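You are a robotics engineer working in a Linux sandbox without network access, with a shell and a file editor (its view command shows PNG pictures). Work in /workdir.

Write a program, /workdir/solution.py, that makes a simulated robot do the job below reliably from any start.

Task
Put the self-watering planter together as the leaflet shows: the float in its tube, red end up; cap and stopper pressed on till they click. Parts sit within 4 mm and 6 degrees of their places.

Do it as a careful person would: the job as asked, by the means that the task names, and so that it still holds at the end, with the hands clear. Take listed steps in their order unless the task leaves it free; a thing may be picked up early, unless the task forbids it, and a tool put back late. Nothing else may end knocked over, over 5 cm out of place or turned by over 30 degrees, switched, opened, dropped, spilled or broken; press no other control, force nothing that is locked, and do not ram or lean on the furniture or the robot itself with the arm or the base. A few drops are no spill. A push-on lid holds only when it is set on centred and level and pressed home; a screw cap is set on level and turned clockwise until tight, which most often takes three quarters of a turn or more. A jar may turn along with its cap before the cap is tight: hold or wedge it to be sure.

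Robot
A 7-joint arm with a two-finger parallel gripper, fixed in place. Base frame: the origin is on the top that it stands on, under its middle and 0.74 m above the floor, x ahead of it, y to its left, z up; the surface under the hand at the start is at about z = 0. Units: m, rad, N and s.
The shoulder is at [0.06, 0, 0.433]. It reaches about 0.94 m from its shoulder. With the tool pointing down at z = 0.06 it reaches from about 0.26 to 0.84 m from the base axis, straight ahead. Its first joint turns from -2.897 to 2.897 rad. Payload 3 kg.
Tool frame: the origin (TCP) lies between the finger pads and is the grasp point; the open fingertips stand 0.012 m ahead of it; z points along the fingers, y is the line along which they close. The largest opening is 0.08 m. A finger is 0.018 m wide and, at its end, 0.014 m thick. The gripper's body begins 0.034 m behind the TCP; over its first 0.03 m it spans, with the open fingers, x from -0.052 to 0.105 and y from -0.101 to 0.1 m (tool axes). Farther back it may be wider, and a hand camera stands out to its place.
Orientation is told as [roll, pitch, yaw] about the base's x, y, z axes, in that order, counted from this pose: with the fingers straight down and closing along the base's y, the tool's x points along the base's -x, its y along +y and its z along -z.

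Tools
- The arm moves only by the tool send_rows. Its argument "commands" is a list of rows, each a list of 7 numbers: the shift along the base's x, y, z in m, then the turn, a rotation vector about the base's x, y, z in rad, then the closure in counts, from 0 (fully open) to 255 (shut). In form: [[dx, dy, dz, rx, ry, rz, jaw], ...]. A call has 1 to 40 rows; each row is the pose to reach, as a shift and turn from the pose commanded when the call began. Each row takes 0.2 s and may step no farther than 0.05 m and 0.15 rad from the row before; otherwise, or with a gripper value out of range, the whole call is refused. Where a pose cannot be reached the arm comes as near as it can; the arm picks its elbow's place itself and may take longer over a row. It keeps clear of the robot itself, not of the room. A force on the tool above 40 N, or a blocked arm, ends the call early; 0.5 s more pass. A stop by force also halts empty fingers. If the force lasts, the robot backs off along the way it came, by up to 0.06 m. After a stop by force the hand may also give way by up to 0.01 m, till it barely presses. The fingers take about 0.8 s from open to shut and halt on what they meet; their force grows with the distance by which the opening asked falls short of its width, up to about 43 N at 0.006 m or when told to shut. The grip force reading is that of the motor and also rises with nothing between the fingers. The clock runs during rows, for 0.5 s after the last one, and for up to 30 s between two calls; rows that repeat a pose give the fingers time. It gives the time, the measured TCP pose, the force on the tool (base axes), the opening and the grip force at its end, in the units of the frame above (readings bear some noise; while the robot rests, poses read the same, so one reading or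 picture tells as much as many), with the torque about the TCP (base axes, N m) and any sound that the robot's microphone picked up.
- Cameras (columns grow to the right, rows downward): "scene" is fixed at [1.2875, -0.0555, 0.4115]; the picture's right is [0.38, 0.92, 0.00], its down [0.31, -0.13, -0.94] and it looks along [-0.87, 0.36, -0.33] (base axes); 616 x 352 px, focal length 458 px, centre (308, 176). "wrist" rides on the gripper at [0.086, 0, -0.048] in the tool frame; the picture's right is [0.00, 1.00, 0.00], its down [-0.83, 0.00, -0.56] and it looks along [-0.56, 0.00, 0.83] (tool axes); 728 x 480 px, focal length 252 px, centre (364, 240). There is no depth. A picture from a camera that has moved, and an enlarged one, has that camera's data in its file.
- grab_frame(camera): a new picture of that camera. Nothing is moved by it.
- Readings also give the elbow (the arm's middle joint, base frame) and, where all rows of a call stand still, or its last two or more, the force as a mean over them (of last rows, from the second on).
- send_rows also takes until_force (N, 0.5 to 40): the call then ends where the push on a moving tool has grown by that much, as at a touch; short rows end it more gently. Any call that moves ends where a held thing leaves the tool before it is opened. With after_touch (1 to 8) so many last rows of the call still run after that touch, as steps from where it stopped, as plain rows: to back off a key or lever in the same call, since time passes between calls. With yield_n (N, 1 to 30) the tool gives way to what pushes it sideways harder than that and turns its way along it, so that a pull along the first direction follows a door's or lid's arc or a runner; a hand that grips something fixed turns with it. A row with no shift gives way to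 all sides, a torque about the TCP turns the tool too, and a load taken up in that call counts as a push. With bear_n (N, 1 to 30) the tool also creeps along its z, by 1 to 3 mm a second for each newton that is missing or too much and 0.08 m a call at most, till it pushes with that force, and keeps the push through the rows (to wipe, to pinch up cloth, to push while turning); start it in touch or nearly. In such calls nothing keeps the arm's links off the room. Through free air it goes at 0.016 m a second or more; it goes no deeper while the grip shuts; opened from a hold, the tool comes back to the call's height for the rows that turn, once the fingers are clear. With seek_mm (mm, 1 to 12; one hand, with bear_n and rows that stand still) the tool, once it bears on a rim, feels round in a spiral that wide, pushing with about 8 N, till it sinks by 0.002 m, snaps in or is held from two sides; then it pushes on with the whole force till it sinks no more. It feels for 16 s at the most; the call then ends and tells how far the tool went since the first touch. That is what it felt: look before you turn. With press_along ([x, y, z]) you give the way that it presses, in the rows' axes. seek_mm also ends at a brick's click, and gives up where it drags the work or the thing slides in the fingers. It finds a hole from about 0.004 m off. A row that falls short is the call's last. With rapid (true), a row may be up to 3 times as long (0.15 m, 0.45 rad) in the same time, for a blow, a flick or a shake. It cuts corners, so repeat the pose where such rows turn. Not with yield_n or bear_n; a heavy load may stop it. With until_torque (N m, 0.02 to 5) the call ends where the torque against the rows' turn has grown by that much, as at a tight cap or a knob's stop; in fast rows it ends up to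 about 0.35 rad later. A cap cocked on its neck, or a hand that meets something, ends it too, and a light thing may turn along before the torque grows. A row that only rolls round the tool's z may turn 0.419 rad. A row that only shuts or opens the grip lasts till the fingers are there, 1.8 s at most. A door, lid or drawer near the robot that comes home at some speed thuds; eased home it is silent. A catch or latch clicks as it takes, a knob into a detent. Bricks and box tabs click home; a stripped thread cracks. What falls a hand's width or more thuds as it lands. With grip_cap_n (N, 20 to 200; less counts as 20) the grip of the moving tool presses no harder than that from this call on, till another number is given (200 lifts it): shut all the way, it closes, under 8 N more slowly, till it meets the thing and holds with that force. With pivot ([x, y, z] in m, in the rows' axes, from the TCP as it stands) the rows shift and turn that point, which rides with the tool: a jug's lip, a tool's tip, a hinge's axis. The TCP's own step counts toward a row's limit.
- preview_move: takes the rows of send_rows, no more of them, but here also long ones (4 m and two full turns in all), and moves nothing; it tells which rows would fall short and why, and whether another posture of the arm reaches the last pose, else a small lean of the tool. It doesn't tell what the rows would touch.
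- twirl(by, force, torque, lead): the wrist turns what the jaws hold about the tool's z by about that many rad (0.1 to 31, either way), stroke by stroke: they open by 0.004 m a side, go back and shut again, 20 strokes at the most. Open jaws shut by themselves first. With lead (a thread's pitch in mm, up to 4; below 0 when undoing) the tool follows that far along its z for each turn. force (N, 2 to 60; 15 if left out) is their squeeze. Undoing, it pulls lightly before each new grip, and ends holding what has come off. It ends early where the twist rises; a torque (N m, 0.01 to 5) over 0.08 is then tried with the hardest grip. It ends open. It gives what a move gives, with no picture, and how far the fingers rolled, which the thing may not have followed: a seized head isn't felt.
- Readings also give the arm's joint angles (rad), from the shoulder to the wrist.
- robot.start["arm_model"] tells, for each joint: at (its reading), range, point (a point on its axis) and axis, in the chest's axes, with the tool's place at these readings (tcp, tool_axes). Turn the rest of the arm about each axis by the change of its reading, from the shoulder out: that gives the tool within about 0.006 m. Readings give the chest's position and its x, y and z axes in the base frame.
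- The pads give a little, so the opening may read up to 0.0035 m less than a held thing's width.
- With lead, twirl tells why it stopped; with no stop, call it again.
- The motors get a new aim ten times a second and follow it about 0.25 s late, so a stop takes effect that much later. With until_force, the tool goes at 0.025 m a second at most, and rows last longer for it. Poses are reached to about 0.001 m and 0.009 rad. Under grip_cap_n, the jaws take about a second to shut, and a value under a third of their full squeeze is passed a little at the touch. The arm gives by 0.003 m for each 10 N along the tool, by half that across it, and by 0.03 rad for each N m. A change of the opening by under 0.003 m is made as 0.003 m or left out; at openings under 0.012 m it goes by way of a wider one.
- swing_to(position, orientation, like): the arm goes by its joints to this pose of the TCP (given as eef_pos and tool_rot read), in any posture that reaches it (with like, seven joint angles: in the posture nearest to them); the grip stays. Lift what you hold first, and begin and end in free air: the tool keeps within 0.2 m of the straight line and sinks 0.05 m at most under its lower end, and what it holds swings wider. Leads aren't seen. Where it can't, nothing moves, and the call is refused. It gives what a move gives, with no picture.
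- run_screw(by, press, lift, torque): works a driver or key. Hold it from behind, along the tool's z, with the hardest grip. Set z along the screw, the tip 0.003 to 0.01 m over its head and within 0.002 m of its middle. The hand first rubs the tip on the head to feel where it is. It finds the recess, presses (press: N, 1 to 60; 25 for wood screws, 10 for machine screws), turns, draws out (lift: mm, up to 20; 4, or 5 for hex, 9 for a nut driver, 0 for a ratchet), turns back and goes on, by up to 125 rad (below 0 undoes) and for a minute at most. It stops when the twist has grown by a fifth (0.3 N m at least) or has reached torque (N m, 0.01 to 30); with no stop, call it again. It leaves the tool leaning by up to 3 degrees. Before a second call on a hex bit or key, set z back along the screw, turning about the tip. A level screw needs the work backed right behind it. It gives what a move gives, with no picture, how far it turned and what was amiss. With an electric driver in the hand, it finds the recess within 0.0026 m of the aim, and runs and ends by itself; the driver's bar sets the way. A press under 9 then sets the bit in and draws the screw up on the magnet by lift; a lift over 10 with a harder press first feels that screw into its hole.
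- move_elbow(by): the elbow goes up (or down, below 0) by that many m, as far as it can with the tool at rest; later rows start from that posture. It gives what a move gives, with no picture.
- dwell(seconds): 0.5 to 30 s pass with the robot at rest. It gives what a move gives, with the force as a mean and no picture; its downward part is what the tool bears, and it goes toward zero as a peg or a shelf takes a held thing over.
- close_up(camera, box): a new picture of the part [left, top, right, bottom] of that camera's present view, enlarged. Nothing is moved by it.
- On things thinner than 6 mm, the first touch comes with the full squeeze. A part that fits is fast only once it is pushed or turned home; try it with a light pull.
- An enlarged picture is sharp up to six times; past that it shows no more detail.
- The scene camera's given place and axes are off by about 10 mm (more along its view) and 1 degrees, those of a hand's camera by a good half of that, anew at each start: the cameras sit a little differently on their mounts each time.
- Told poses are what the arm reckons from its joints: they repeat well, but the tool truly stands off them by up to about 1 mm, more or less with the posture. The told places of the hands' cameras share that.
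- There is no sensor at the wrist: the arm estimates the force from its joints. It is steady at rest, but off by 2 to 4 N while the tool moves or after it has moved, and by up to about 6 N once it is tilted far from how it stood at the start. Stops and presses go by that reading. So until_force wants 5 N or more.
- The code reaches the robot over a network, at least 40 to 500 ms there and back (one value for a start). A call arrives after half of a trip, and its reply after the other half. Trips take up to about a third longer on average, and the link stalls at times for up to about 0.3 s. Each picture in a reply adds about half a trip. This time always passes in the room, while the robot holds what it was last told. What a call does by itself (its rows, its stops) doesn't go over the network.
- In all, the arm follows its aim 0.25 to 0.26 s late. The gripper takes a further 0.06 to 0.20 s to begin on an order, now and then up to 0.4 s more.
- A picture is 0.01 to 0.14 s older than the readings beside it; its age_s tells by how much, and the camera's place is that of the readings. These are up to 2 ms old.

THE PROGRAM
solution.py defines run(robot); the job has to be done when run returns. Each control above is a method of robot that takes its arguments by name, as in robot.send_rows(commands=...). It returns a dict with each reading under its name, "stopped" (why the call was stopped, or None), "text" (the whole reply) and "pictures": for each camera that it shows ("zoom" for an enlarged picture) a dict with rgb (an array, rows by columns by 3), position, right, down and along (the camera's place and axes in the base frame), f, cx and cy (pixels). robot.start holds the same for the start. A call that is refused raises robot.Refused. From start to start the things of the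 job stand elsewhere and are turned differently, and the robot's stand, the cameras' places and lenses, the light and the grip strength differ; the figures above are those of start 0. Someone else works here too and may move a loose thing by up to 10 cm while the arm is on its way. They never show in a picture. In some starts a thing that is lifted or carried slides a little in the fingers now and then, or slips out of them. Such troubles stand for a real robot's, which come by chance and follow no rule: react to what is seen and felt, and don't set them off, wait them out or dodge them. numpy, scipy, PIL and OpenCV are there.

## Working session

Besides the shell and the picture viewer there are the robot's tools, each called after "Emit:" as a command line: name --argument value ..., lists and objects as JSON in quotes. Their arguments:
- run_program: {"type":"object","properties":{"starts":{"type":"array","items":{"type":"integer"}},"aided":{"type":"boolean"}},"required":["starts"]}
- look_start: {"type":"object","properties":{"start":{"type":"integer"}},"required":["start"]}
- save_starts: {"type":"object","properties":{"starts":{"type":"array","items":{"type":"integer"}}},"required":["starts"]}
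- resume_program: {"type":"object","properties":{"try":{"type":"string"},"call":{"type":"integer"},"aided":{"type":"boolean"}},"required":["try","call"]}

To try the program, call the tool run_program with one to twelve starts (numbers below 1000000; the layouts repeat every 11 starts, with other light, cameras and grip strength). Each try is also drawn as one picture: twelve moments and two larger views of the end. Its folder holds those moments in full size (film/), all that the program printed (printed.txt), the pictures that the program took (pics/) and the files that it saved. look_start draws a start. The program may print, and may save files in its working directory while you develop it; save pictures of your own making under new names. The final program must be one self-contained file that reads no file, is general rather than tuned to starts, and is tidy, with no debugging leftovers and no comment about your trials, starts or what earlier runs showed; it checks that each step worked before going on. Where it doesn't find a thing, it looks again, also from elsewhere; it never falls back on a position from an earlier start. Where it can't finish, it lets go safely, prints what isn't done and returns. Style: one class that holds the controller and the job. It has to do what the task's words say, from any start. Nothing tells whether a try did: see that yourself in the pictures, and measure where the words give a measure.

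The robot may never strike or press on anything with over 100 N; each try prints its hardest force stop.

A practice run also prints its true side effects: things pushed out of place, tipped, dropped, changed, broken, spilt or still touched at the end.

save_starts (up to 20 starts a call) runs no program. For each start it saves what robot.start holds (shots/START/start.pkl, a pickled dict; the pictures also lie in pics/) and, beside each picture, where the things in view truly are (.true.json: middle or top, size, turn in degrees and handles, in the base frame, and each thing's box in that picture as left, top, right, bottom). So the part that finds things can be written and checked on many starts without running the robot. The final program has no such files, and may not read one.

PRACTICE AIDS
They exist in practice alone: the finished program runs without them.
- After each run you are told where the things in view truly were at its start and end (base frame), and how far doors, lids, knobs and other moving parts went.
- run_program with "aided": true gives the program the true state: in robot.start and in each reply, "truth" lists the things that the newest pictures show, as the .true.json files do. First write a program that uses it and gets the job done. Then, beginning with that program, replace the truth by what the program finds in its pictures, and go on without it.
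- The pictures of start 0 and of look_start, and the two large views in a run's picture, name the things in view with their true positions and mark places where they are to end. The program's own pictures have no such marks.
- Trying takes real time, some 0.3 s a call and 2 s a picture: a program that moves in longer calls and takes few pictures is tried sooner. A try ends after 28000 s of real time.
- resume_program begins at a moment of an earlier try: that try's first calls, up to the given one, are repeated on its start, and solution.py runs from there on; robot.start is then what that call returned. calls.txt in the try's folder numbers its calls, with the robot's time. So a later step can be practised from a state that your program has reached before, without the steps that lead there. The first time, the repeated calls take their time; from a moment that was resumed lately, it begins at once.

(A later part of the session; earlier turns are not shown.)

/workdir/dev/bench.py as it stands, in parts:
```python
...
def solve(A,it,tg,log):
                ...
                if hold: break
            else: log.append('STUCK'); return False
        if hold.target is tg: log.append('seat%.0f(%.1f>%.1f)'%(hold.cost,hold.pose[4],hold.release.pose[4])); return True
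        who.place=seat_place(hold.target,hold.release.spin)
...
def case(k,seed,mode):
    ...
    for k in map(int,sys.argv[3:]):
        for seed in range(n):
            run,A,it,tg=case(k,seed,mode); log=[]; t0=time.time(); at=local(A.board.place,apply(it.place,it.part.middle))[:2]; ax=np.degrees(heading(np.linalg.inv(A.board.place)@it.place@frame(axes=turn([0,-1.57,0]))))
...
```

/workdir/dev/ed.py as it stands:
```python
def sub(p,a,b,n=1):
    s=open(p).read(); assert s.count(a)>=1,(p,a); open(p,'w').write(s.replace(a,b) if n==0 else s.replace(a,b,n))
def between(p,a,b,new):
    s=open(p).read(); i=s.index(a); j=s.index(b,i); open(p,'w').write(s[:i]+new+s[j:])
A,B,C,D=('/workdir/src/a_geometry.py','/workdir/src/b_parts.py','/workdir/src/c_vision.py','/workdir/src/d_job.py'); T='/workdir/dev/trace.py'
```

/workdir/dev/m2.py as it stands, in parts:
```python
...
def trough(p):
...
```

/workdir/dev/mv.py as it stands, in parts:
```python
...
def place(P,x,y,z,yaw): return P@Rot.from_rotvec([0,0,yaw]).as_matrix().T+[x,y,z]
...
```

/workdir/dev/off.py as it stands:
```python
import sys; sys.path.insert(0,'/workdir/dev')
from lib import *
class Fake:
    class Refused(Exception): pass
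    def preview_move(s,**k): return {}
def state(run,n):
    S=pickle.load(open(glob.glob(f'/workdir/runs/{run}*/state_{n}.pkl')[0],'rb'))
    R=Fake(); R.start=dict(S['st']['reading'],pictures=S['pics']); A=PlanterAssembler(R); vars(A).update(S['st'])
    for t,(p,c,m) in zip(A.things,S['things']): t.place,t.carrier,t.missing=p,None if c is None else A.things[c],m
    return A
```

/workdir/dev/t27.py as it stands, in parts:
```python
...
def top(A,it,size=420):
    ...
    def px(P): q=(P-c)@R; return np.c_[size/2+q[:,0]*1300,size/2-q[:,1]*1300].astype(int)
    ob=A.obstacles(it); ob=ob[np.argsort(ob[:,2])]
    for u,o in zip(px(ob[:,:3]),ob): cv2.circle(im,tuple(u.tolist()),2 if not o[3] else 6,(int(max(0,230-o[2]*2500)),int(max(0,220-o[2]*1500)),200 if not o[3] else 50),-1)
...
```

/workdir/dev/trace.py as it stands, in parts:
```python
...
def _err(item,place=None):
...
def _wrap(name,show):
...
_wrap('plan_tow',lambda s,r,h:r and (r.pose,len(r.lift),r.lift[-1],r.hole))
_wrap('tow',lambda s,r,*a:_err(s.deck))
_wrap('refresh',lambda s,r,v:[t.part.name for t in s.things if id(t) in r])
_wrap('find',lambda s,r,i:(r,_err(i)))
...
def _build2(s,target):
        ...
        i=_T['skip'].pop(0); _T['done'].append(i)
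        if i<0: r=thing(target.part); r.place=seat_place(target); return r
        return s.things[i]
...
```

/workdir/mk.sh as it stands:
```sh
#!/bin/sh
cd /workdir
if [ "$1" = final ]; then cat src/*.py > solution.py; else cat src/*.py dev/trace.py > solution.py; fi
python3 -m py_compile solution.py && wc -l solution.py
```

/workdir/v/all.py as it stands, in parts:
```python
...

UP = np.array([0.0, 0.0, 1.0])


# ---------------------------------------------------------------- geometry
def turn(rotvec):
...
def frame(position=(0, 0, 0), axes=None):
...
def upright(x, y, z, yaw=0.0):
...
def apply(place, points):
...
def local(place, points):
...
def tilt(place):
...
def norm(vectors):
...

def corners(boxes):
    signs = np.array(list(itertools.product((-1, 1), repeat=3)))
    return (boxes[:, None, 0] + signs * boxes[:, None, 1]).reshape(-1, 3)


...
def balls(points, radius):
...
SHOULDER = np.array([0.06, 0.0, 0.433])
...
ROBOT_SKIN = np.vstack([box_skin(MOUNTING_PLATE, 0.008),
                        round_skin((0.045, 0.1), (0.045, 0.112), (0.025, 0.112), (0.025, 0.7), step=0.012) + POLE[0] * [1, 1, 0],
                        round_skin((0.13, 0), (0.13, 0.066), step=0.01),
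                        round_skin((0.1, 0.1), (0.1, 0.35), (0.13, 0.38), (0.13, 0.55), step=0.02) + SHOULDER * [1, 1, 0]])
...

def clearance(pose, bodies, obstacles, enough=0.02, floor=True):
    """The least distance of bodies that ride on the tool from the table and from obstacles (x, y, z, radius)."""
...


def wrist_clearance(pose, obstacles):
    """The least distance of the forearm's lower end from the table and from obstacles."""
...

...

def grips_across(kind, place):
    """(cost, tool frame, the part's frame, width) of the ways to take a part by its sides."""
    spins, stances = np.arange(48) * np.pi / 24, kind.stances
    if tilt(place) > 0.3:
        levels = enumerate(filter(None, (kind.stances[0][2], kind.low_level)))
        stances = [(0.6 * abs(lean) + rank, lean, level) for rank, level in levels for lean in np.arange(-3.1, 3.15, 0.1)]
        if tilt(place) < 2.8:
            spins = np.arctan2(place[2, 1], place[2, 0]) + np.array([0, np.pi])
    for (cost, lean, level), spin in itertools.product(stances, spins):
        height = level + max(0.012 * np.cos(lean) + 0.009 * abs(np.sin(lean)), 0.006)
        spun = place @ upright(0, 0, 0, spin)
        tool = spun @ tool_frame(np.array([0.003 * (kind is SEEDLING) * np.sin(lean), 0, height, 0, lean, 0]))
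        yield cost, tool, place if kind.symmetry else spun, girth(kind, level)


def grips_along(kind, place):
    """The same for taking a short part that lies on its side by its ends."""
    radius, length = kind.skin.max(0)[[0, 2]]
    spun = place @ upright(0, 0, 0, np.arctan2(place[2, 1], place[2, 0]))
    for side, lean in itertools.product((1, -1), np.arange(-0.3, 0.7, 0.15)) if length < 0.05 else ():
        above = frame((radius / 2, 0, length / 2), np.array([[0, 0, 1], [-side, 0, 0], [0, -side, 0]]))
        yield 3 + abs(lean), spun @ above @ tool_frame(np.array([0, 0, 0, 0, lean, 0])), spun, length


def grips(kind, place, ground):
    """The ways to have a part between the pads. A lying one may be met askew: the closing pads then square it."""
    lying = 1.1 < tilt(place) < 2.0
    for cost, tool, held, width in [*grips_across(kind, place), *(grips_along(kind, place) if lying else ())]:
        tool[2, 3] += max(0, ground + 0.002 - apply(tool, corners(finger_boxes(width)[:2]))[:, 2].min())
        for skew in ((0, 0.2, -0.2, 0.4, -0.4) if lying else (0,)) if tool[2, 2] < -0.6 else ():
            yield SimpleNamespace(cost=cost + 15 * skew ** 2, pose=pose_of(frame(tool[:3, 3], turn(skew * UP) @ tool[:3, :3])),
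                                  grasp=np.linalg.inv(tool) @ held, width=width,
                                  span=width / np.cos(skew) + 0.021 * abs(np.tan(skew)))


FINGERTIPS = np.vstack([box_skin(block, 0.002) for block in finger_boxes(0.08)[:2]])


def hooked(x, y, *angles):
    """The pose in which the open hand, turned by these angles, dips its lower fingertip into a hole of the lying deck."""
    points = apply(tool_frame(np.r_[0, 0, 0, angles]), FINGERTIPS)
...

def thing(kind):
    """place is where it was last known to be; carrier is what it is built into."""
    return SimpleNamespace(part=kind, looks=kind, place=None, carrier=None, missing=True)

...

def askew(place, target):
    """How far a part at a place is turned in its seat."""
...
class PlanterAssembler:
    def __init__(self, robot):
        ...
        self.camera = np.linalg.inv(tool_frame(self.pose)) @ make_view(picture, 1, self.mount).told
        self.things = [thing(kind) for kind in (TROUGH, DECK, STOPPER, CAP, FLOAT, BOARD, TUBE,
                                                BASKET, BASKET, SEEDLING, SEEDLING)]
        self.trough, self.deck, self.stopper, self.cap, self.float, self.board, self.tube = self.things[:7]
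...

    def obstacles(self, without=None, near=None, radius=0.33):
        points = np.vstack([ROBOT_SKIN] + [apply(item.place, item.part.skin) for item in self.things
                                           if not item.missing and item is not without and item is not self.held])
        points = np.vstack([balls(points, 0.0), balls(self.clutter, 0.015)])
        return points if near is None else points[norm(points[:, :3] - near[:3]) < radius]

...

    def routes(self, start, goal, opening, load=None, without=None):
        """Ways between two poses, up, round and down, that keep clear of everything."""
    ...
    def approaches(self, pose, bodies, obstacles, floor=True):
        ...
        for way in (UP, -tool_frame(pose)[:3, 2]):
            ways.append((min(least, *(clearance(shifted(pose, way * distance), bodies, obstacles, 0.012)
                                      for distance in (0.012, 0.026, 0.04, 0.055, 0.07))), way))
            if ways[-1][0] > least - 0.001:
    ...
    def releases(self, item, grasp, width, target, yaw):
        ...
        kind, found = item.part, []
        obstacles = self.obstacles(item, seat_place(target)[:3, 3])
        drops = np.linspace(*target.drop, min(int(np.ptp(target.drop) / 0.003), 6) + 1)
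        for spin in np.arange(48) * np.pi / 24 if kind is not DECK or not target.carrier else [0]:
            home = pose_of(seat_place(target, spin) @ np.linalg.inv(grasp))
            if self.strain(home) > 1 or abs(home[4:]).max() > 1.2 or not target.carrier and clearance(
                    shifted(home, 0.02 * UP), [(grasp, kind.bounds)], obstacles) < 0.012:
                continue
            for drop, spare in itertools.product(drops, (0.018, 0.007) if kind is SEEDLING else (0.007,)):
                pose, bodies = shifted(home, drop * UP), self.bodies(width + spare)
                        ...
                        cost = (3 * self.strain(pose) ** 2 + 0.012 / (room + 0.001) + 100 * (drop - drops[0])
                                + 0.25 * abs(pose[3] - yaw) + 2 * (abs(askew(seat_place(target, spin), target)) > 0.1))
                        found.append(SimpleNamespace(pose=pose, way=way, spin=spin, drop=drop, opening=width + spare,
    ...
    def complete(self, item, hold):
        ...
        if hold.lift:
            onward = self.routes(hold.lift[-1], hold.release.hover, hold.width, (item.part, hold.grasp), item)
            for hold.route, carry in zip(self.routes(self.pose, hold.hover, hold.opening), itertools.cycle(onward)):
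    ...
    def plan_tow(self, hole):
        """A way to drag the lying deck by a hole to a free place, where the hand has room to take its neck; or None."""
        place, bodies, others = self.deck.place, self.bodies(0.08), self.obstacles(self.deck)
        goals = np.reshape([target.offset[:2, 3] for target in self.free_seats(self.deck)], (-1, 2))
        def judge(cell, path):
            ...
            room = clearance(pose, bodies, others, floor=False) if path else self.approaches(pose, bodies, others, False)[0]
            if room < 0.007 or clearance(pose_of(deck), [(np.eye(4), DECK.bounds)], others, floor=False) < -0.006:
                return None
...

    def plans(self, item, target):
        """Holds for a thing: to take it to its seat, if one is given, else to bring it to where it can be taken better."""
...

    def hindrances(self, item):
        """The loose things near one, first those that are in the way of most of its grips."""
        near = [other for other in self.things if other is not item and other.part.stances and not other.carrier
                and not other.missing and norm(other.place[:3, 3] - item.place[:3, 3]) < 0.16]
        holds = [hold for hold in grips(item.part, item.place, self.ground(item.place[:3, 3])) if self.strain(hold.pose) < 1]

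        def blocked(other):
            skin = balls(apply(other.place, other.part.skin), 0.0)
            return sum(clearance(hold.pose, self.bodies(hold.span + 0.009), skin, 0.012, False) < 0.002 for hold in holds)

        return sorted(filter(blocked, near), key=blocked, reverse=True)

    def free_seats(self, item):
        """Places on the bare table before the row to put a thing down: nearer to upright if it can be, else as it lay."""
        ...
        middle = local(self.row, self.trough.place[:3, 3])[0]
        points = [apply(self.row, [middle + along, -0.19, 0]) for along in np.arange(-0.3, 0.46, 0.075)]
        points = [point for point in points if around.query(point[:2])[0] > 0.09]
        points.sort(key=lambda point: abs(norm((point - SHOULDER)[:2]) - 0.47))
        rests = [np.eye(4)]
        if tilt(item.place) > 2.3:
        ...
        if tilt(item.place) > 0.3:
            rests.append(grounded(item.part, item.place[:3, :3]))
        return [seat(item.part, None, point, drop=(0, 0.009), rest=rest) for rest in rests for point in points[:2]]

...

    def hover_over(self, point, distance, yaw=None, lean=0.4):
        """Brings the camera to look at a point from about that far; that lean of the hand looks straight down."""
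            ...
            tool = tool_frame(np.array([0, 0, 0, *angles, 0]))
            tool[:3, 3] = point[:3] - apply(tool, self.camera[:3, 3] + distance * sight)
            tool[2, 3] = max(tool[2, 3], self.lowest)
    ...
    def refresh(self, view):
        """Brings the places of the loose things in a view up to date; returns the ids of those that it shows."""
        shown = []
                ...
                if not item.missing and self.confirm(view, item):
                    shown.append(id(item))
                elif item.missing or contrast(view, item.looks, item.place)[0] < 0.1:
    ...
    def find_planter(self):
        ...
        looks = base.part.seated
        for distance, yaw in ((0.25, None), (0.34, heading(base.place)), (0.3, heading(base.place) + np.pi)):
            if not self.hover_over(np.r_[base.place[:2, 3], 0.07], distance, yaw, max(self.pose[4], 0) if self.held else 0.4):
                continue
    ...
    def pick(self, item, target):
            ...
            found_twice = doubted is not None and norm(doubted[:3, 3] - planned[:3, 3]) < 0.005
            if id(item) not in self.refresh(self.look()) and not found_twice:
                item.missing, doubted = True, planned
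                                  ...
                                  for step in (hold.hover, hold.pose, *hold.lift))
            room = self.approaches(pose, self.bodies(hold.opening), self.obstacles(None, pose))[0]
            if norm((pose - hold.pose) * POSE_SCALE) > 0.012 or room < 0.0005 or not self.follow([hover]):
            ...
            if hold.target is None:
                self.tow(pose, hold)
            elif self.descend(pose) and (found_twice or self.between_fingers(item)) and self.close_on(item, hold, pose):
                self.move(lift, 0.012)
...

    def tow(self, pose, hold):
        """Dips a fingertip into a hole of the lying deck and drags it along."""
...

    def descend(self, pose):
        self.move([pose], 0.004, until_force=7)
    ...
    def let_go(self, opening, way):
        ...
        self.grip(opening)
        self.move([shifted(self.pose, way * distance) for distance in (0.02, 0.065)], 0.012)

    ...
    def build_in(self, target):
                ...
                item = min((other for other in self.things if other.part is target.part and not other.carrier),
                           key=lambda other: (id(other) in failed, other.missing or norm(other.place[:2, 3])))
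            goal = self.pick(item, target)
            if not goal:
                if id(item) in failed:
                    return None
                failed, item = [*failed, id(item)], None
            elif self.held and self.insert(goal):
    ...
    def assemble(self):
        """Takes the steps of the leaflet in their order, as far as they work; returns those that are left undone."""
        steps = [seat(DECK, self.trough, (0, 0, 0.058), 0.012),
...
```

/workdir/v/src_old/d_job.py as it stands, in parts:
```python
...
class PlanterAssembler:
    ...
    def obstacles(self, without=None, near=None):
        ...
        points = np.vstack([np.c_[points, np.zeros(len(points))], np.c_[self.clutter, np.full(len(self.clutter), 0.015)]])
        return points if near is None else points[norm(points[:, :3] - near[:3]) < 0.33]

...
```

View /workdir/v/a.png

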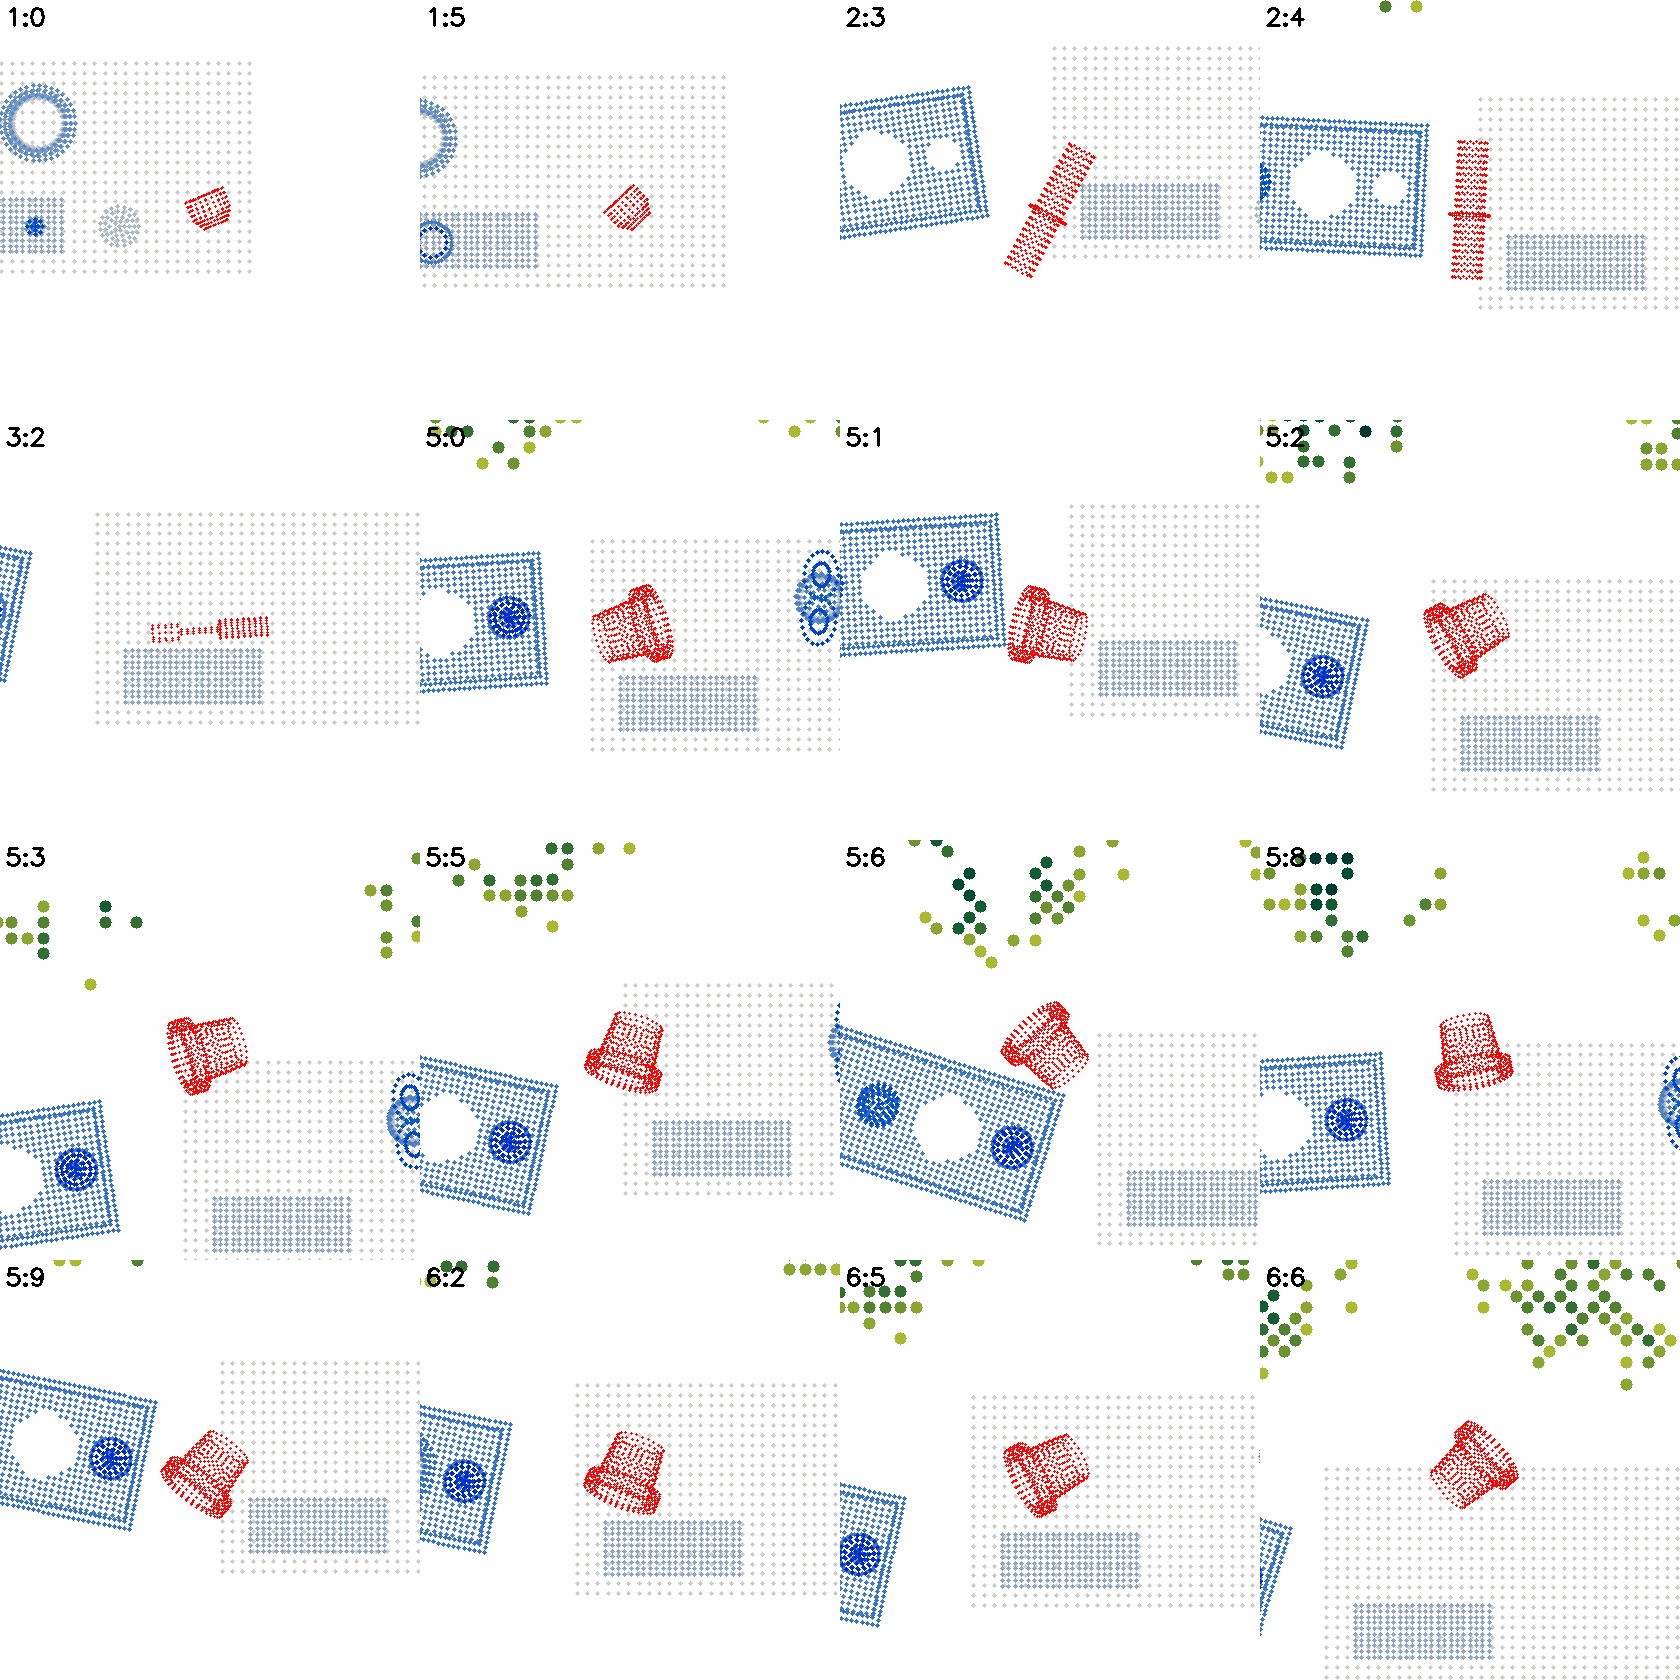

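```bash
cd /workdir; python3 - <<'E'
exec(open('dev/ed.py').read())
between(B,"def grips_across(kind, place):","FINGERTIPS =",'''def grips_across(kind, place):
    """(cost, tool frame, the part's frame, width) of the ways to take a part by its sides."""
    spins, stances = [(0, spin) for spin in np.arange(48) * np.pi / 24], kind.stances
    if tilt(place) > 0.3:
        levels = enumerate(filter(None, (kind.stances[0][2], kind.low_level)))
        stances = [(0.6 * abs(lean) + rank, lean, level) for rank, level in levels for lean in np.arange(-3.1, 3.15, 0.1)]
        if tilt(place) < 2.8:
            spins = [(5 * abs(roll), np.arctan2(place[2, 1], place[2, 0]) + side + roll)
                     for side in (0, np.pi) for roll in (0, 0.3, -0.3)]
    for (cost, lean, level), (extra, spin) in itertools.product(stances, spins):
        height = level + max(0.012 * np.cos(lean) + 0.009 * abs(np.sin(lean)), 0.006)
        spun = place @ upright(0, 0, 0, spin)
        tool = spun @ tool_frame(np.array([0.003 * (kind is SEEDLING) * np.sin(lean), 0, height, 0, lean, 0]))
        yield cost + extra, tool, place if kind.symmetry else spun, girth(kind, level)


def grips_along(kind, place):
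    """The same for taking a short part that lies on its side by its ends."""
    radius, length = kind.skin.max(0)[[0, 2]]
    spun = place @ upright(0, 0, 0, np.arctan2(place[2, 1], place[2, 0]))
    for side, lean in itertools.product((1, -1), np.arange(-0.3, 0.8, 0.15)) if length < 0.05 else ():
        above = frame((radius / 2, 0, length / 2), np.array([[0, 0, 1], [-side, 0, 0], [0, -side, 0]]))
        yield 3 + abs(lean), spun @ above @ tool_frame(np.array([0, 0, 0, 0, lean, 0])), spun, length


def grips(kind, place, ground):
    """The ways to have a part between the pads. A lying one may be met askew: the closing pads then square it."""
    lying = 1.1 < tilt(place) < 2.0
    for cost, tool, held, width in [*grips_across(kind, place), *(grips_along(kind, place) if lying else ())]:
        rise = max(0, ground + 0.002 - apply(tool, corners(finger_boxes(width + 0.009)[:2]))[:, 2].min())
        if tool[2, 2] > -0.6 or rise > 0.0095:
            continue
        tool[:3, 3] += rise * (UP - tool[2, 1] * tool[:3, 1]) / (1 - tool[2, 1] ** 2)
        for skew in (0, 0.2, -0.2, 0.4, -0.4) if lying and (abs(tool[2, 1]) < 0.1 or cost >= 3) else (0,):
            pose = pose_of(frame(tool[:3, 3], turn(skew * UP) @ tool[:3, :3]))
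            yield SimpleNamespace(cost=cost + 15 * skew ** 2, pose=pose, grasp=np.linalg.inv(tool) @ held, width=width,
                                  span=width / np.cos(skew) + 0.021 * abs(np.tan(skew)))


def shoving(skin, way, ground, *angles):
    """The pose in which the shut hand, turned by these angles, stands on the ground just behind a thing to push it that way."""
    tips = apply(tool_frame(np.r_[0, 0, 0, angles]), corners(finger_boxes(0)[:4]))
    middle, tips = skin.mean(0), tips - [0, 0, tips[:, 2].min() - ground - 0.0025]
    tips = tips[tips[:, 2] < max(skin[:, 2].max(), ground + 0.015)]
    foot = tips[tips[:, 2] < ground + 0.012].mean(0) * [1, 1, 0]
    back = ((tips - foot) @ way).max() - ((skin - middle) @ way).min() + 0.006
    lowest = apply(tool_frame(np.r_[0, 0, 0, angles]), corners(finger_boxes(0)[:2]))[:, 2].min()
    return np.r_[(middle - foot - back * way)[:2], ground + 0.0025 - lowest, angles]


''')
sub(D,"[(grasp, kind.bounds)], obstacles) < 0.012:","[(grasp, kind.bounds)], obstacles, floor=False) < 0.012:")
between(D,"        points = [apply(self.row, [middle + along","        rests = [np.eye(4)]","""        points = [apply(self.row, [middle + along, -0.19, 0]) for along in np.arange(-0.3, 0.5, 0.025)]
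        points = sorted((point for point in points if around.query(point[:2])[0] > 0.085),
                        key=lambda point: abs(norm((point - SHOULDER)[:2]) - 0.47))
        points = points[:1] + [point for point in points if norm(point - points[0]) > 0.07][:1]
""")
sub(D,"[seat(item.part, None, point, drop=(0, 0.009), rest=rest) for rest in rests for point in points[:2]]","[seat(item.part, None, point, 0.01, (0, 0.009), rest=rest) for rest in rests for point in points]")
sub(D,"    def plans(self, item, target):",'''    def plan_shove(self, item):
        """A way to push a lying thing into the open with the shut fingers, along its axis if it can be; or None."""
        skin, bodies = apply(item.place, item.part.skin), self.bodies(0)
        everything, others = (self.obstacles(without, item.place[:3, 3]) for without in (None, item))
        floor = self.ground(skin.mean(0))
        walls = cKDTree(others[others[:, 2] > floor + 0.005, :2])
        ways = []
        for angle in np.arctan2(item.place[1, 2], item.place[0, 2]) + np.arange(12) * np.pi / 6:
            way, best = turn(angle * UP)[:, 0], (0, 0)
            for reach in np.arange(0.01, 0.13, 0.01):
                room = walls.query((skin + reach * way)[:, :2])[0]
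                if room.min() < 0.002:
                    break
                far = max(0, norm((skin.mean(0) + reach * way - SHOULDER)[:2]) - 0.62)
                best = max(best, (0.3 + min(np.quantile(room, 0.8), 0.09) - 0.1 * reach - far, reach))
            if best[1] > 0.015:
                ways.append((best[0] + 0.05 * abs(way @ item.place[:3, 2]) ** 4, best[1] + 0.006, way))
        for _, reach, way in sorted(ways, key=lambda entry: -entry[0]):
            options = []
            for angles in itertools.product(np.arange(24) * np.pi / 12, (0, 0.3, -0.3, 0.6), (0, 0.3, -0.3)):
                pose = pose_of(tool_frame(shoving(skin, way, floor, *angles)))
                path = spread([pose, shifted(pose, reach * way)], 0.02, 1)
                if max(self.strain(pose), self.strain(path[-1])) < 1:
                    room, back = self.approaches(pose, bodies, everything)
                    if room > 0.001 and all(clearance(step, bodies, others, 0.012) > 0.001 for step in path):
                        options.append((self.strain(pose) + abs(pose[4:]).sum() + 0.005 / room, pose, path[-1], back))
            for _, pose, end, back in sorted(options, key=lambda option: option[0])[:10]:
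                room, out = self.approaches(end, bodies, others)
                route = room > 0.001 and self.route_to(shifted(pose, 0.055 * back), [pose, end])
                if route:
                    return SimpleNamespace(pose=pose, hover=route[-1], route=route, lift=[end], way=out, opening=0,
                                           target=None, hole=0, end=frame((reach - 0.006) * way) @ item.place)
        return None

    def plans(self, item, target):''')
sub(D,"self.tow(pose, hold)\n","self.drag(item, pose, lift, hold)\n")
between(D,"    def tow(self, pose, hold):","    def descend(",'''    def drag(self, item, pose, path, hold):
        """Lowers the fingertips into or behind a lying thing and takes it along."""
        if self.descend(pose):
            self.move(path, 0.006, until_force=10)
            item.place = frame((self.pose - hold.lift[-1])[:3] * [1, 1, 0]) @ hold.end

''')
sub(T,"_wrap('tow',lambda s,r,*a:_err(s.deck))","_wrap('drag',lambda s,r,i,*a:_err(i))\n_wrap('plan_shove',lambda s,r,h:r and (r.pose,r.lift[-1]))")
sub('dev/bench.py',"""            else: log.append('STUCK'); return False
""","""            else:
                hold=A.plan_shove(it)
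                if not hold: log.append('STUCK'); return False
                it.place=frame((A.ground(apply(hold.end,it.part.middle))-A.ground(apply(it.place,it.part.middle)))*UP)@hold.end; log.append('shove%s'%((hold.lift[0]-hold.pose)[:3]@A.board.place[:3,:3])[:2]); continue
""")
sub('dev/bench.py',"for seed in range(n):","for seed in (range(n) if not os.environ.get('S') else map(int,os.environ['S'].split())):")
E
./mk.sh; cd dev; export OMP_NUM_THREADS=1; (python3 bench.py side 10 1 2 3 > ../v/b1.txt 2>&1 &  python3 bench.py side 10 5 6 7 8 > ../v/b2.txt 2>&1 & sleep 570); cat ../v/b1.txt ../v/b2.txt
```

```text
1869 solution.py
1 stopper 0 start3 [ 0.105 -0.033] 113 OK  aside1.6(-0.1>-0.1) seat6(0.6>-1.0) 10s
1 stopper 1 start5 [ 0.057 -0.024] 44 OK  seedling:aside0.0(0.0>0.0) aside1.6(-0.2>-0.2) seat6(0.4>-1.2) 14s
1 stopper 2 start6 [ 0.108 -0.004] 34 OK  seedling:aside0.0(0.0>0.0) aside1.6(0.1>0.1) seat6(0.4>-1.2) 18s
1 stopper 3 start9 [ 0.08  -0.045] -161 OK  seedling:aside0.0(0.0>0.0) aside1.6(0.3>0.3) seat9(0.4>-1.2) 17s
1 stopper 4 start2 [ 0.095 -0.056] -115 OK  seat7(-0.6>1.0) 3s
1 stopper 5 start7 [ 0.063 -0.022] 133 OK  seedling:aside0.0(0.0>0.0) seedling:aside0.0(0.0>0.0) aside1.6(0.1>0.1) seat7(0.4>-1.2) 24s
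1 stopper 6 start3 [ 0.072 -0.067] 158 OK  seedling:aside0.0(0.0>0.0) aside1.6(0.3>0.3) seat9(-0.5>1.1) 16s
1 stopper 7 start5 [ 0.093 -0.037] -151 OK  seedling:aside0.0(0.0>0.0) aside1.6(0.3>0.3) seat6(0.4>-1.2) 12s
1 stopper 8 start6 [ 0.087 -0.066] 177 OK  aside1.6(-0.4>-0.4) seat6(0.9>-0.7) 12s
1 stopper 9 start9 [ 0.083 -0.048] 80 OK  seedling:aside0.0(0.0>0.0) aside1.6(-0.2>-0.2) seat10(0.4>-1.2) 11s
2 tube 0 start3 [-0.163 -0.077] -136 OK  seat4(-0.4>1.1) 6s
2 tube 1 start5 [-0.159 -0.066] -29 OK  basket:aside0.0(0.0>0.0) aside0.0(-0.5>1.0) seat1(0.0>0.0) 32s
2 tube 2 start6 [-0.131 -0.085] -86 OK  seat4(-0.4>1.1) 10s
2 tube 3 start9 [-0.138 -0.044] -118 OK  seat6(-0.5>1.0) 5s
2 tube 4 start2 [-0.143 -0.005] -93 BAD basket:aside0.0(0.0>0.0) basket:aside0.0(-0.1>-0.1) float:aside0.0(0.0>0.0) STUCK 46s
2 tube 5 start7 [-0.104 -0.093] 144 OK  aside1.5(-0.5>-0.5) seat3(0.3>-1.2) 16s
2 tube 6 start8 [-0.115 -0.007] 180 OK  basket:aside0.0(0.0>0.0) float:aside0.0(0.0>0.0) aside1.5(-0.2>-0.2) seat8(0.3>-1.2) 52s
2 tube 7 start3 [-0.153 -0.058] 96 OK  aside1.5(-0.2>-0.2) seat3(0.3>-1.2) 17s
2 tube 8 start5 [-0.138 -0.08 ] -48 OK  seat4(0.9>-0.6) 7s
2 tube 9 start6 [-0.153 -0.054] 89 OK  aside1.5(-0.5>-0.5) seat3(0.3>-1.2) 14s
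3 float 0 start3 [ 0.011 -0.043] -105 BAD aside1.6(0.3>0.3) aside1.6(0.3>0.3) aside1.6(0.3>0.3) aside1.6(0.3>0.3) aside1.6(0.3>0.3) aside1.6(0.3>0.3) 85s
3 float 1 start5 [-0.037 -0.132] 179 BAD aside1.6(0.3>0.3) aside1.6(0.3>0.3) aside1.6(0.3>0.3) aside1.6(0.3>0.3) aside1.6(0.3>0.3) aside1.6(0.3>0.3) 96s
3 float 2 start6 [-0.048 -0.009] -176 BAD basket:aside0.0(-0.1>-0.1) basket:aside0.0(0.0>0.0) seedling:aside0.0(0.7>0.7) seedling:aside0.0(0.8>0.8) shove[-0.076 -0.005] aside1.6(-0.2>-0.2) 45s
5 basket 0 start3 [-0.106  0.012] 18 OK  aside0.0(0.4>-0.9) seat3(-0.1>-0.1) 29s
5 basket 1 start5 [-0.152 -0.015] 166 OK  aside1.3(-0.2>-0.2) seat4(0.9>-0.4) 34s
5 basket 2 start6 [-0.107  0.042] -151 OK  aside1.3(0.1>0.1) seat4(0.9>-0.4) 42s
5 basket 3 start9 [-0.116  0.089] -163 OK  aside1.3(-0.4>-0.4) seat4(0.9>-0.4) 34s
5 basket 4 start2 [-0.104  0.016] 12 OK  aside0.0(0.4>-0.9) seat3(0.0>0.0) 27s
5 basket 5 start7 [-0.132  0.031] -108 OK  aside1.3(-0.5>-0.5) seat4(0.9>-0.4) 36s
5 basket 6 start8 [-0.173  0.069] 132 BAD basket:aside0.0(-0.1>-0.1) STUCK 34s
5 basket 7 start3 [-0.112  0.014] 136 OK  aside1.3(-0.1>-0.1) seat4(0.8>-0.5) 36s
5 basket 8 start5 [-0.124  0.076] -79 OK  aside1.3(-0.1>-0.1) seat3(0.9>-0.4) 35s
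5 basket 9 start6 [-0.144 -0.002] -128 BAD basket:aside0.0(-0.1>-0.1) STUCK 34s
6 basket 0 start3 [-0.027  0.092] -53 OK  aside1.3(-0.3>-0.3) seat3(0.9>-0.4) 29s
6 basket 1 start5 [-0.052  0.037] -124 OK  seat5(-0.5>0.8) 11s
6 basket 2 start6 [-0.094  0.015] -111 OK  aside1.3(-0.2>-0.2) seat3(0.9>-0.4) 29s
6 basket 3 start9 [-0.041  0.079] 142 OK  seat4(0.7>-0.6) 17s
6 basket 4 start2 [-0.058  0.061] -156 OK  aside0.0(-0.2>1.1) seat3(0.0>0.0) 32s
6 basket 5 start7 [-0.076  0.024] -153 OK  aside1.3(-0.0>0.0) seat3(0.9>-0.4) 39s
6 basket 6 start8 [-0.025  0.079] 42 OK  aside1.3(-0.3>-0.3) seat3(-0.5>0.8) 25s
6 basket 7 start3 [-0.038  0.044] -85 OK  seat6(-0.5>0.8) 12s
6 basket 8 start5 [-0.11   0.035] -82 OK  seat4(-0.6>0.7) 20s
```

```bash
cd /workdir; pkill -f bench.py; python3 - <<'E'
exec(open('dev/ed.py').read())
sub(B,"if tool[2, 2] > -0.6 or rise > 0.0095:","if tool[2, 2] > -0.6 or rise > abs(tool[2, :3]) @ [0.009, 0, 0.012] - 0.003:")
between(D,"    def hindrances(self, item):","    def free_seats",'''    def hindrances(self, item):
        """The loose things that are in the way of a thing's grips, first those that bar the most."""
        loose = [other for other in self.things if other.part.stances and not other.carrier and not other.missing]
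        fixed = self.obstacles(loose, item.place[:3, 3])
        holds = [(hold.pose, self.bodies(hold.span + 0.009))
                 for hold in grips(item.part, item.place, self.ground(apply(item.place, item.part.middle)))]
        holds = [hold for hold in holds if self.strain(hold[0]) < 1 and self.approaches(*hold, fixed)[0] > 0.001]
        counts = [sum(self.approaches(*hold, balls(apply(other.place, other.part.skin), 0.0))[0] < 0.002 for hold in holds)
                  if other is not item and norm(other.place[:3, 3] - item.place[:3, 3]) < 0.2 else 0 for other in loose]
        return [loose[index] for index in np.argsort(counts)[::-1] if counts[index]]

''')
between(D,"    def obstacles(self","        points = np.vstack([balls",'''    def obstacles(self, without=(), near=None):
        points = np.vstack([ROBOT_SKIN] + [apply(item.place, item.part.skin) for item in self.things
                                           if not item.missing and item not in (*without, self.held)])
''')
sub(D,"near[:3]) < radius]","near[:3]) < 0.33]")
s=open(D).read()
s=s.replace("for without in (None, item))","for without in ([], [item]))").replace("self.obstacles(item","self.obstacles([item]").replace("self.obstacles(self.deck)","self.obstacles([self.deck])").replace("self.obstacles(None, pose)","self.obstacles(near=pose)").replace("load=None, without=None):","load=None, without=()):").replace("(item.part, hold.grasp), item)","(item.part, hold.grasp), [item])")
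s=s.replace("id(item) not in self.refresh","item not in self.refresh").replace("shown.append(id(item))","shown.append(item)").replace("returns the ids of those","returns those").replace("id(other) in failed","other in failed").replace("id(item) in failed","item in failed").replace("[*failed, id(item)]","[*failed, item]")
s=s.replace('''    return SimpleNamespace(part=kind, looks=kind, place=None, carrier=None, missing=True)''','''    return SimpleNamespace(number=number, part=kind, looks=kind, place=None, carrier=None, missing=True)''').replace("def thing(kind):","def thing(number, kind):")
s=s.replace('''[thing(kind) for kind in (TROUGH, DECK, STOPPER, CAP, FLOAT, BOARD, TUBE,
                                                BASKET, BASKET, SEEDLING, SEEDLING)]''','''[thing(*entry) for entry in enumerate((TROUGH, DECK, STOPPER, CAP, FLOAT, BOARD, TUBE,
                                                             BASKET, BASKET, SEEDLING, SEEDLING))]''')
open(D,'w').write(s)
sub(T,"if id(t) in r]","if t in r]"); sub(T,"thing(target.part)","thing(-1,target.part)",0)
E
./mk.sh; cd dev; sed -i 's/A.obstacles(it)/A.obstacles([it])/' bench.py t27.py; cat > t28.py <<'E'
from t27 import *
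for a in sys.argv[2:]:
    k,seed=map(int,a.split(':')); run,A,it,tg=case(k,seed,sys.argv[1])
    for o in A.hindrances(it): o.missing=True
    H=sorted(A.holds(it),key=lambda h:h.cost); t=A.free_seats(it)[-2]; print(a,len(H))
    for h in H[:8]:
        R=A.releases(it,h.grasp,h.width,t,0); r1=next(A.routes(A.pose,h.hover,h.opening),None)
        r2=R and next(A.routes(shifted(h.pose,0.035*UP),R[0].hover,h.width,(it.part,h.grasp),[it]),None)
        print('  ',h.pose,round(h.cost,1),h.width,len(R),r1 is not None,bool(r2))
    print('  shove',(lambda h:h and (h.pose,h.lift))(A.plan_shove(it)))
E
python3 t28.py side 5:6 5:9 2:4
```

```text
1868 solution.py
5:6 17
   [ 0.084  0.572  0.039  4.748 -0.289 -0.283] 5.5 0.046 0 True False
   [ 0.084  0.572  0.039  4.748 -0.289 -0.283] 5.7 0.046 0 True False
   [0.084 0.572 0.039 1.768 0.717 0.363] 6.9 0.046 0 True False
   [ 0.084  0.572  0.039  4.906 -0.144 -0.274] 7.0 0.046 0 True False
   [0.084 0.572 0.039 1.768 0.717 0.363] 7.1 0.046 0 True False
   [ 0.084  0.572  0.039  4.906 -0.144 -0.274] 7.2 0.046 0 True False
   [ 0.084  0.572  0.039  4.948 -0.289 -0.283] 7.6 0.046 0 True False
   [ 0.084  0.572  0.039  4.948 -0.289 -0.283] 7.7 0.046 0 True False
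  shove None
5:9 78
   [0.491 0.274 0.039 2.485 0.    0.271] 4.9 0.046 0 True False
   [0.491 0.274 0.039 2.485 0.    0.271] 4.9 0.046 0 True False
   [ 0.491  0.274  0.039 -0.656  0.    -0.271] 5.0 0.046 0 True False
   [ 0.491  0.274  0.039 -0.656  0.    -0.271] 5.0 0.046 0 True False
   [ 0.491  0.274  0.039  2.445 -0.144  0.274] 5.2 0.046 0 True False
   [ 0.491  0.274  0.039  2.445 -0.144  0.274] 5.2 0.046 0 True False
   [ 0.491  0.274  0.039 -0.697  0.144 -0.274] 5.3 0.046 0 True False
   [ 0.491  0.274  0.039 -0.697  0.144 -0.274] 5.4 0.046 0 True False
  shove None
2:4 0
  shove None
```

```bash
cd /workdir; python3 - <<'E'
exec(open('dev/ed.py').read())
between(A,"def clearance(pose","def wrist_clearance",'''def distance(place, boxes, obstacles, enough=0.02):
    """The least distance of boxes at a place from obstacles (x, y, z, radius); below 0 where they overlap."""
    points, ends = local(place, obstacles[:, :3]), corners(boxes)
    near = ((points > ends.min(0) - 2 * enough) & (points < ends.max(0) + 2 * enough)).all(1)
    beyond = abs(points[near, None] - boxes[:, 0]) - boxes[:, 1]
    apart = norm(np.maximum(beyond, 0)) + np.minimum(beyond.max(-1), 0)
    return (apart - obstacles[near, 3:]).min(initial=enough)


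def clearance(pose, bodies, obstacles, enough=0.02, floor=True):
    """The least distance of bodies that ride on the tool from obstacles and from the table."""
    tool = tool_frame(pose)
    return min(min(distance(tool @ place, boxes, obstacles, enough),
                   apply(tool @ place, corners(boxes))[:, 2].min() if floor else enough) for place, boxes in bodies)


''')
sub(A,'''def corners(boxes):
    signs = np.array(list(itertools.product((-1, 1), repeat=3)))
    return (boxes[:, None, 0] + signs * boxes[:, None, 1]).reshape(-1, 3)''','''def corners(boxes):
    return (boxes[:, None, 0] + CUBE * boxes[:, None, 1]).reshape(-1, 3)''')
sub(A,"UP = np.array([0.0, 0.0, 1.0])\n","UP = np.array([0.0, 0.0, 1.0])\nCUBE = np.array(list(itertools.product((-1, 1), repeat=3)))\n")
s=open(D).read()
s=s.replace("for distance in (0.012, 0.026","for back in (0.012, 0.026").replace("shifted(pose, way * distance), bodies","shifted(pose, way * back), bodies").replace("[shifted(self.pose, way * distance) for distance in (0.02, 0.065)]","[shifted(self.pose, way * back) for back in (0.02, 0.065)]")
s=s.replace("def hover_over(self, point, distance,","def hover_over(self, point, range_,").replace("self.camera[:3, 3] + distance * sight","self.camera[:3, 3] + range_ * sight").replace("for distance, yaw in ((0.25","for range_, yaw in ((0.25").replace("0.07], distance, yaw,","0.07], range_, yaw,")
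open(D,'w').write(s)
sub(D,"clearance(pose_of(deck), [(np.eye(4), DECK.bounds)], others, floor=False) < -0.006","distance(deck, DECK.bounds, others) < -0.006")
sub(D,'''            home = pose_of(seat_place(target, spin) @ np.linalg.inv(grasp))
            if self.strain(home) > 1 or abs(home[4:]).max() > 1.2 or not target.carrier and clearance(
                    shifted(home, 0.02 * UP), [(grasp, kind.bounds)], obstacles, floor=False) < 0.012:
                continue
''','''            place = seat_place(target, spin)
            home = pose_of(place @ np.linalg.inv(grasp))
            if abs(home[4:]).max() > 1.2 or self.strain(home) > 1:
                continue
            if not target.carrier and distance(place, kind.bounds, obstacles) < 0.012:
                continue
''')
sub(D,"askew(seat_place(target, spin), target)","askew(place, target)")
between(D,"        walls = cKDTree(others","        for _, reach, way in sorted(ways",'''        walls = others[others[:, 2] > floor + 0.005]
        around, tight = cKDTree(walls[:, :2]), min(distance(item.place, item.part.bounds, walls), 0) - 0.002
        ways = []
        for angle in np.arctan2(item.place[1, 2], item.place[0, 2]) + np.arange(12) * np.pi / 6:
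            way, best = turn(angle * UP)[:, 0], (0, 0)
            for reach in np.arange(0.01, 0.13, 0.01):
                if distance(frame(reach * way) @ item.place, item.part.bounds, walls) < tight:
                    break
                room = np.quantile(around.query((skin + reach * way)[:, :2])[0], 0.8)
                far = max(0, norm((skin.mean(0) + reach * way - SHOULDER)[:2]) - 0.62)
                best = max(best, (0.3 + min(room, 0.09) - 0.1 * reach - far, reach))
            if best[1] > 0.015:
                ways.append((best[0] + 0.05 * abs(way @ item.place[:3, 2]) ** 4, best[1] + 0.006, way))
''')
sub(B,"def grips_across(kind, place):",'''def canonical(kind, place):
    """The same place of a round part, turned about its own axis so that its x points up as far as it can."""
    return place if kind.symmetry else place @ upright(0, 0, 0, np.arctan2(place[2, 1], place[2, 0]))


def grips_across(kind, place):''')
sub(B,"    spins, stances = [(0, spin) for spin in np.arange(48) * np.pi / 24], kind.stances\n","    spins, stances = [(0, spin) for spin in np.arange(48) * np.pi / 24], kind.stances\n    erect = not (kind.symmetry or 0.3 < tilt(place) < 2.8)\n")
sub(B,"place if kind.symmetry else spun, girth","spun if erect else canonical(kind, place), girth")
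sub(B,"""    spun = place @ upright(0, 0, 0, np.arctan2(place[2, 1], place[2, 0]))
    for side, lean""","""    spun = canonical(kind, place)
    for side, lean""")
sub(D,"grounded(item.part, item.place[:3, :3])","grounded(item.part, canonical(item.part, item.place)[:3, :3])")
E
./mk.sh; cd dev; time python3 t28.py side 5:6 5:9 2:4 | cut -c1-150
```

```text
1877 solution.py
5:6 17
   [ 0.084  0.572  0.039  4.748 -0.289 -0.283] 5.5 0.046 44 True True
   [ 0.084  0.572  0.039  4.748 -0.289 -0.283] 5.7 0.046 44 True True
   [0.084 0.572 0.039 1.768 0.717 0.363] 6.9 0.046 36 True True
   [ 0.084  0.572  0.039  4.906 -0.144 -0.274] 7.0 0.046 44 True True
   [0.084 0.572 0.039 1.768 0.717 0.363] 7.1 0.046 36 True True
   [ 0.084  0.572  0.039  4.906 -0.144 -0.274] 7.2 0.046 44 True True
   [ 0.084  0.572  0.039  4.948 -0.289 -0.283] 7.6 0.046 44 True True
   [ 0.084  0.572  0.039  4.948 -0.289 -0.283] 7.7 0.046 44 True True
  shove None
5:9 78
   [0.491 0.274 0.039 2.485 0.    0.271] 4.9 0.046 45 True True
   [0.491 0.274 0.039 2.485 0.    0.271] 4.9 0.046 45 True True
   [ 0.491  0.274  0.039 -0.656  0.    -0.271] 5.0 0.046 44 True True
   [ 0.491  0.274  0.039 -0.656  0.    -0.271] 5.0 0.046 44 True True
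   [ 0.491  0.274  0.039  2.445 -0.144  0.274] 5.2 0.046 45 True True
   [ 0.491  0.274  0.039  2.445 -0.144  0.274] 5.2 0.046 45 True True
   [ 0.491  0.274  0.039 -0.697  0.144 -0.274] 5.3 0.046 44 True True
   [ 0.491  0.274  0.039 -0.697  0.144 -0.274] 5.4 0.046 44 True True
  shove None
2:4 0
  shove None
real	1m25.167s
user	1m22.761s
sys	0m0.115s
```

```bash
cd /workdir/dev; cat > t29.py <<'E'
from t27 import *
run,A,item,tg=case(2,4,'side'); self=A
for o in A.things:
    if o.part.stances and not o.carrier and o is not item: o.missing=True
skin, bodies = apply(item.place, item.part.skin), self.bodies(0)
everything, others = (self.obstacles(without, item.place[:3, 3]) for without in ([], [item]))
floor=self.ground(skin.mean(0)); walls = others[others[:, 2] > floor + 0.005]
print(floor,distance(item.place, item.part.bounds, walls), local(A.trough.place,skin).min(0))
for s in (1,-1):
    way=s*item.place[:3,2]*[1,1,0]; way/=norm(way)
    print([round(1e3*distance(frame(r*way)@item.place, item.part.bounds, walls),1) for r in np.arange(0.01,0.13,0.01)])
    out=[]
    for angles in itertools.product(np.arange(24) * np.pi / 12, (0, 0.3, -0.3, 0.6), (0, 0.3, -0.3,0.6,-0.6)):
        pose = pose_of(tool_frame(shoving(skin, way, floor, *angles)))
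        if A.strain(pose)>1: continue
        c=[clearance(shifted(pose,way*r),bodies,others) for r in np.arange(0,0.12,0.01)]
        out.append((next((i for i,x in enumerate(c) if x<0.001),12),round(1e3*A.approaches(pose,bodies,everything)[0],1),pose.round(3).tolist()))
    for o in sorted(out)[-5:]: print(o)
E
python3 t29.py
```

```text
0.0 -0.005635849017104184 [ 0.156 -0.066 -0.   ]
[np.float64(-5.3), np.float64(-4.9), np.float64(-4.5), np.float64(-3.8), np.float64(-3.4), np.float64(-3.1), np.float64(-3.2), np.float64(-2.8), np.float64(-3.0), np.float64(-3.1), np.float64(-2.7), np.float64(-2.9)]
(0, np.float64(-1.8), [0.598, 0.356, 0.021, 0.524, 0.6, 0.3])
(0, np.float64(-1.7), [0.598, 0.357, 0.021, -0.524, 0.6, -0.3])
(0, np.float64(-1.0), [0.596, 0.358, 0.017, -0.262, 0.6, 0.0])
(0, np.float64(-0.7), [0.596, 0.354, 0.017, 0.0, 0.6, 0.0])
(0, np.float64(-0.4), [0.596, 0.349, 0.02, 1.309, 0.3, -0.3])
[np.float64(-6.4), np.float64(-6.7), np.float64(-7.1), np.float64(-7.5), np.float64(-7.8), np.float64(-7.2), np.float64(-6.5), np.float64(-5.8), np.float64(-5.1), np.float64(-4.4), np.float64(-3.7), np.float64(-3.0)]
(5, np.float64(2.5), [0.587, 0.196, 0.021, -0.524, 0.6, 0.3])
(6, np.float64(2.5), [0.588, 0.198, 0.02, 0.262, 0.3, 0.3])
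(9, np.float64(2.5), [0.588, 0.198, 0.02, -0.262, 0.3, 0.3])
(11, np.float64(2.5), [0.588, 0.199, 0.02, 0.0, 0.3, 0.3])
(12, np.float64(-2.9), [0.587, 0.191, 0.02, 0.0, 0.3, -0.3])
```

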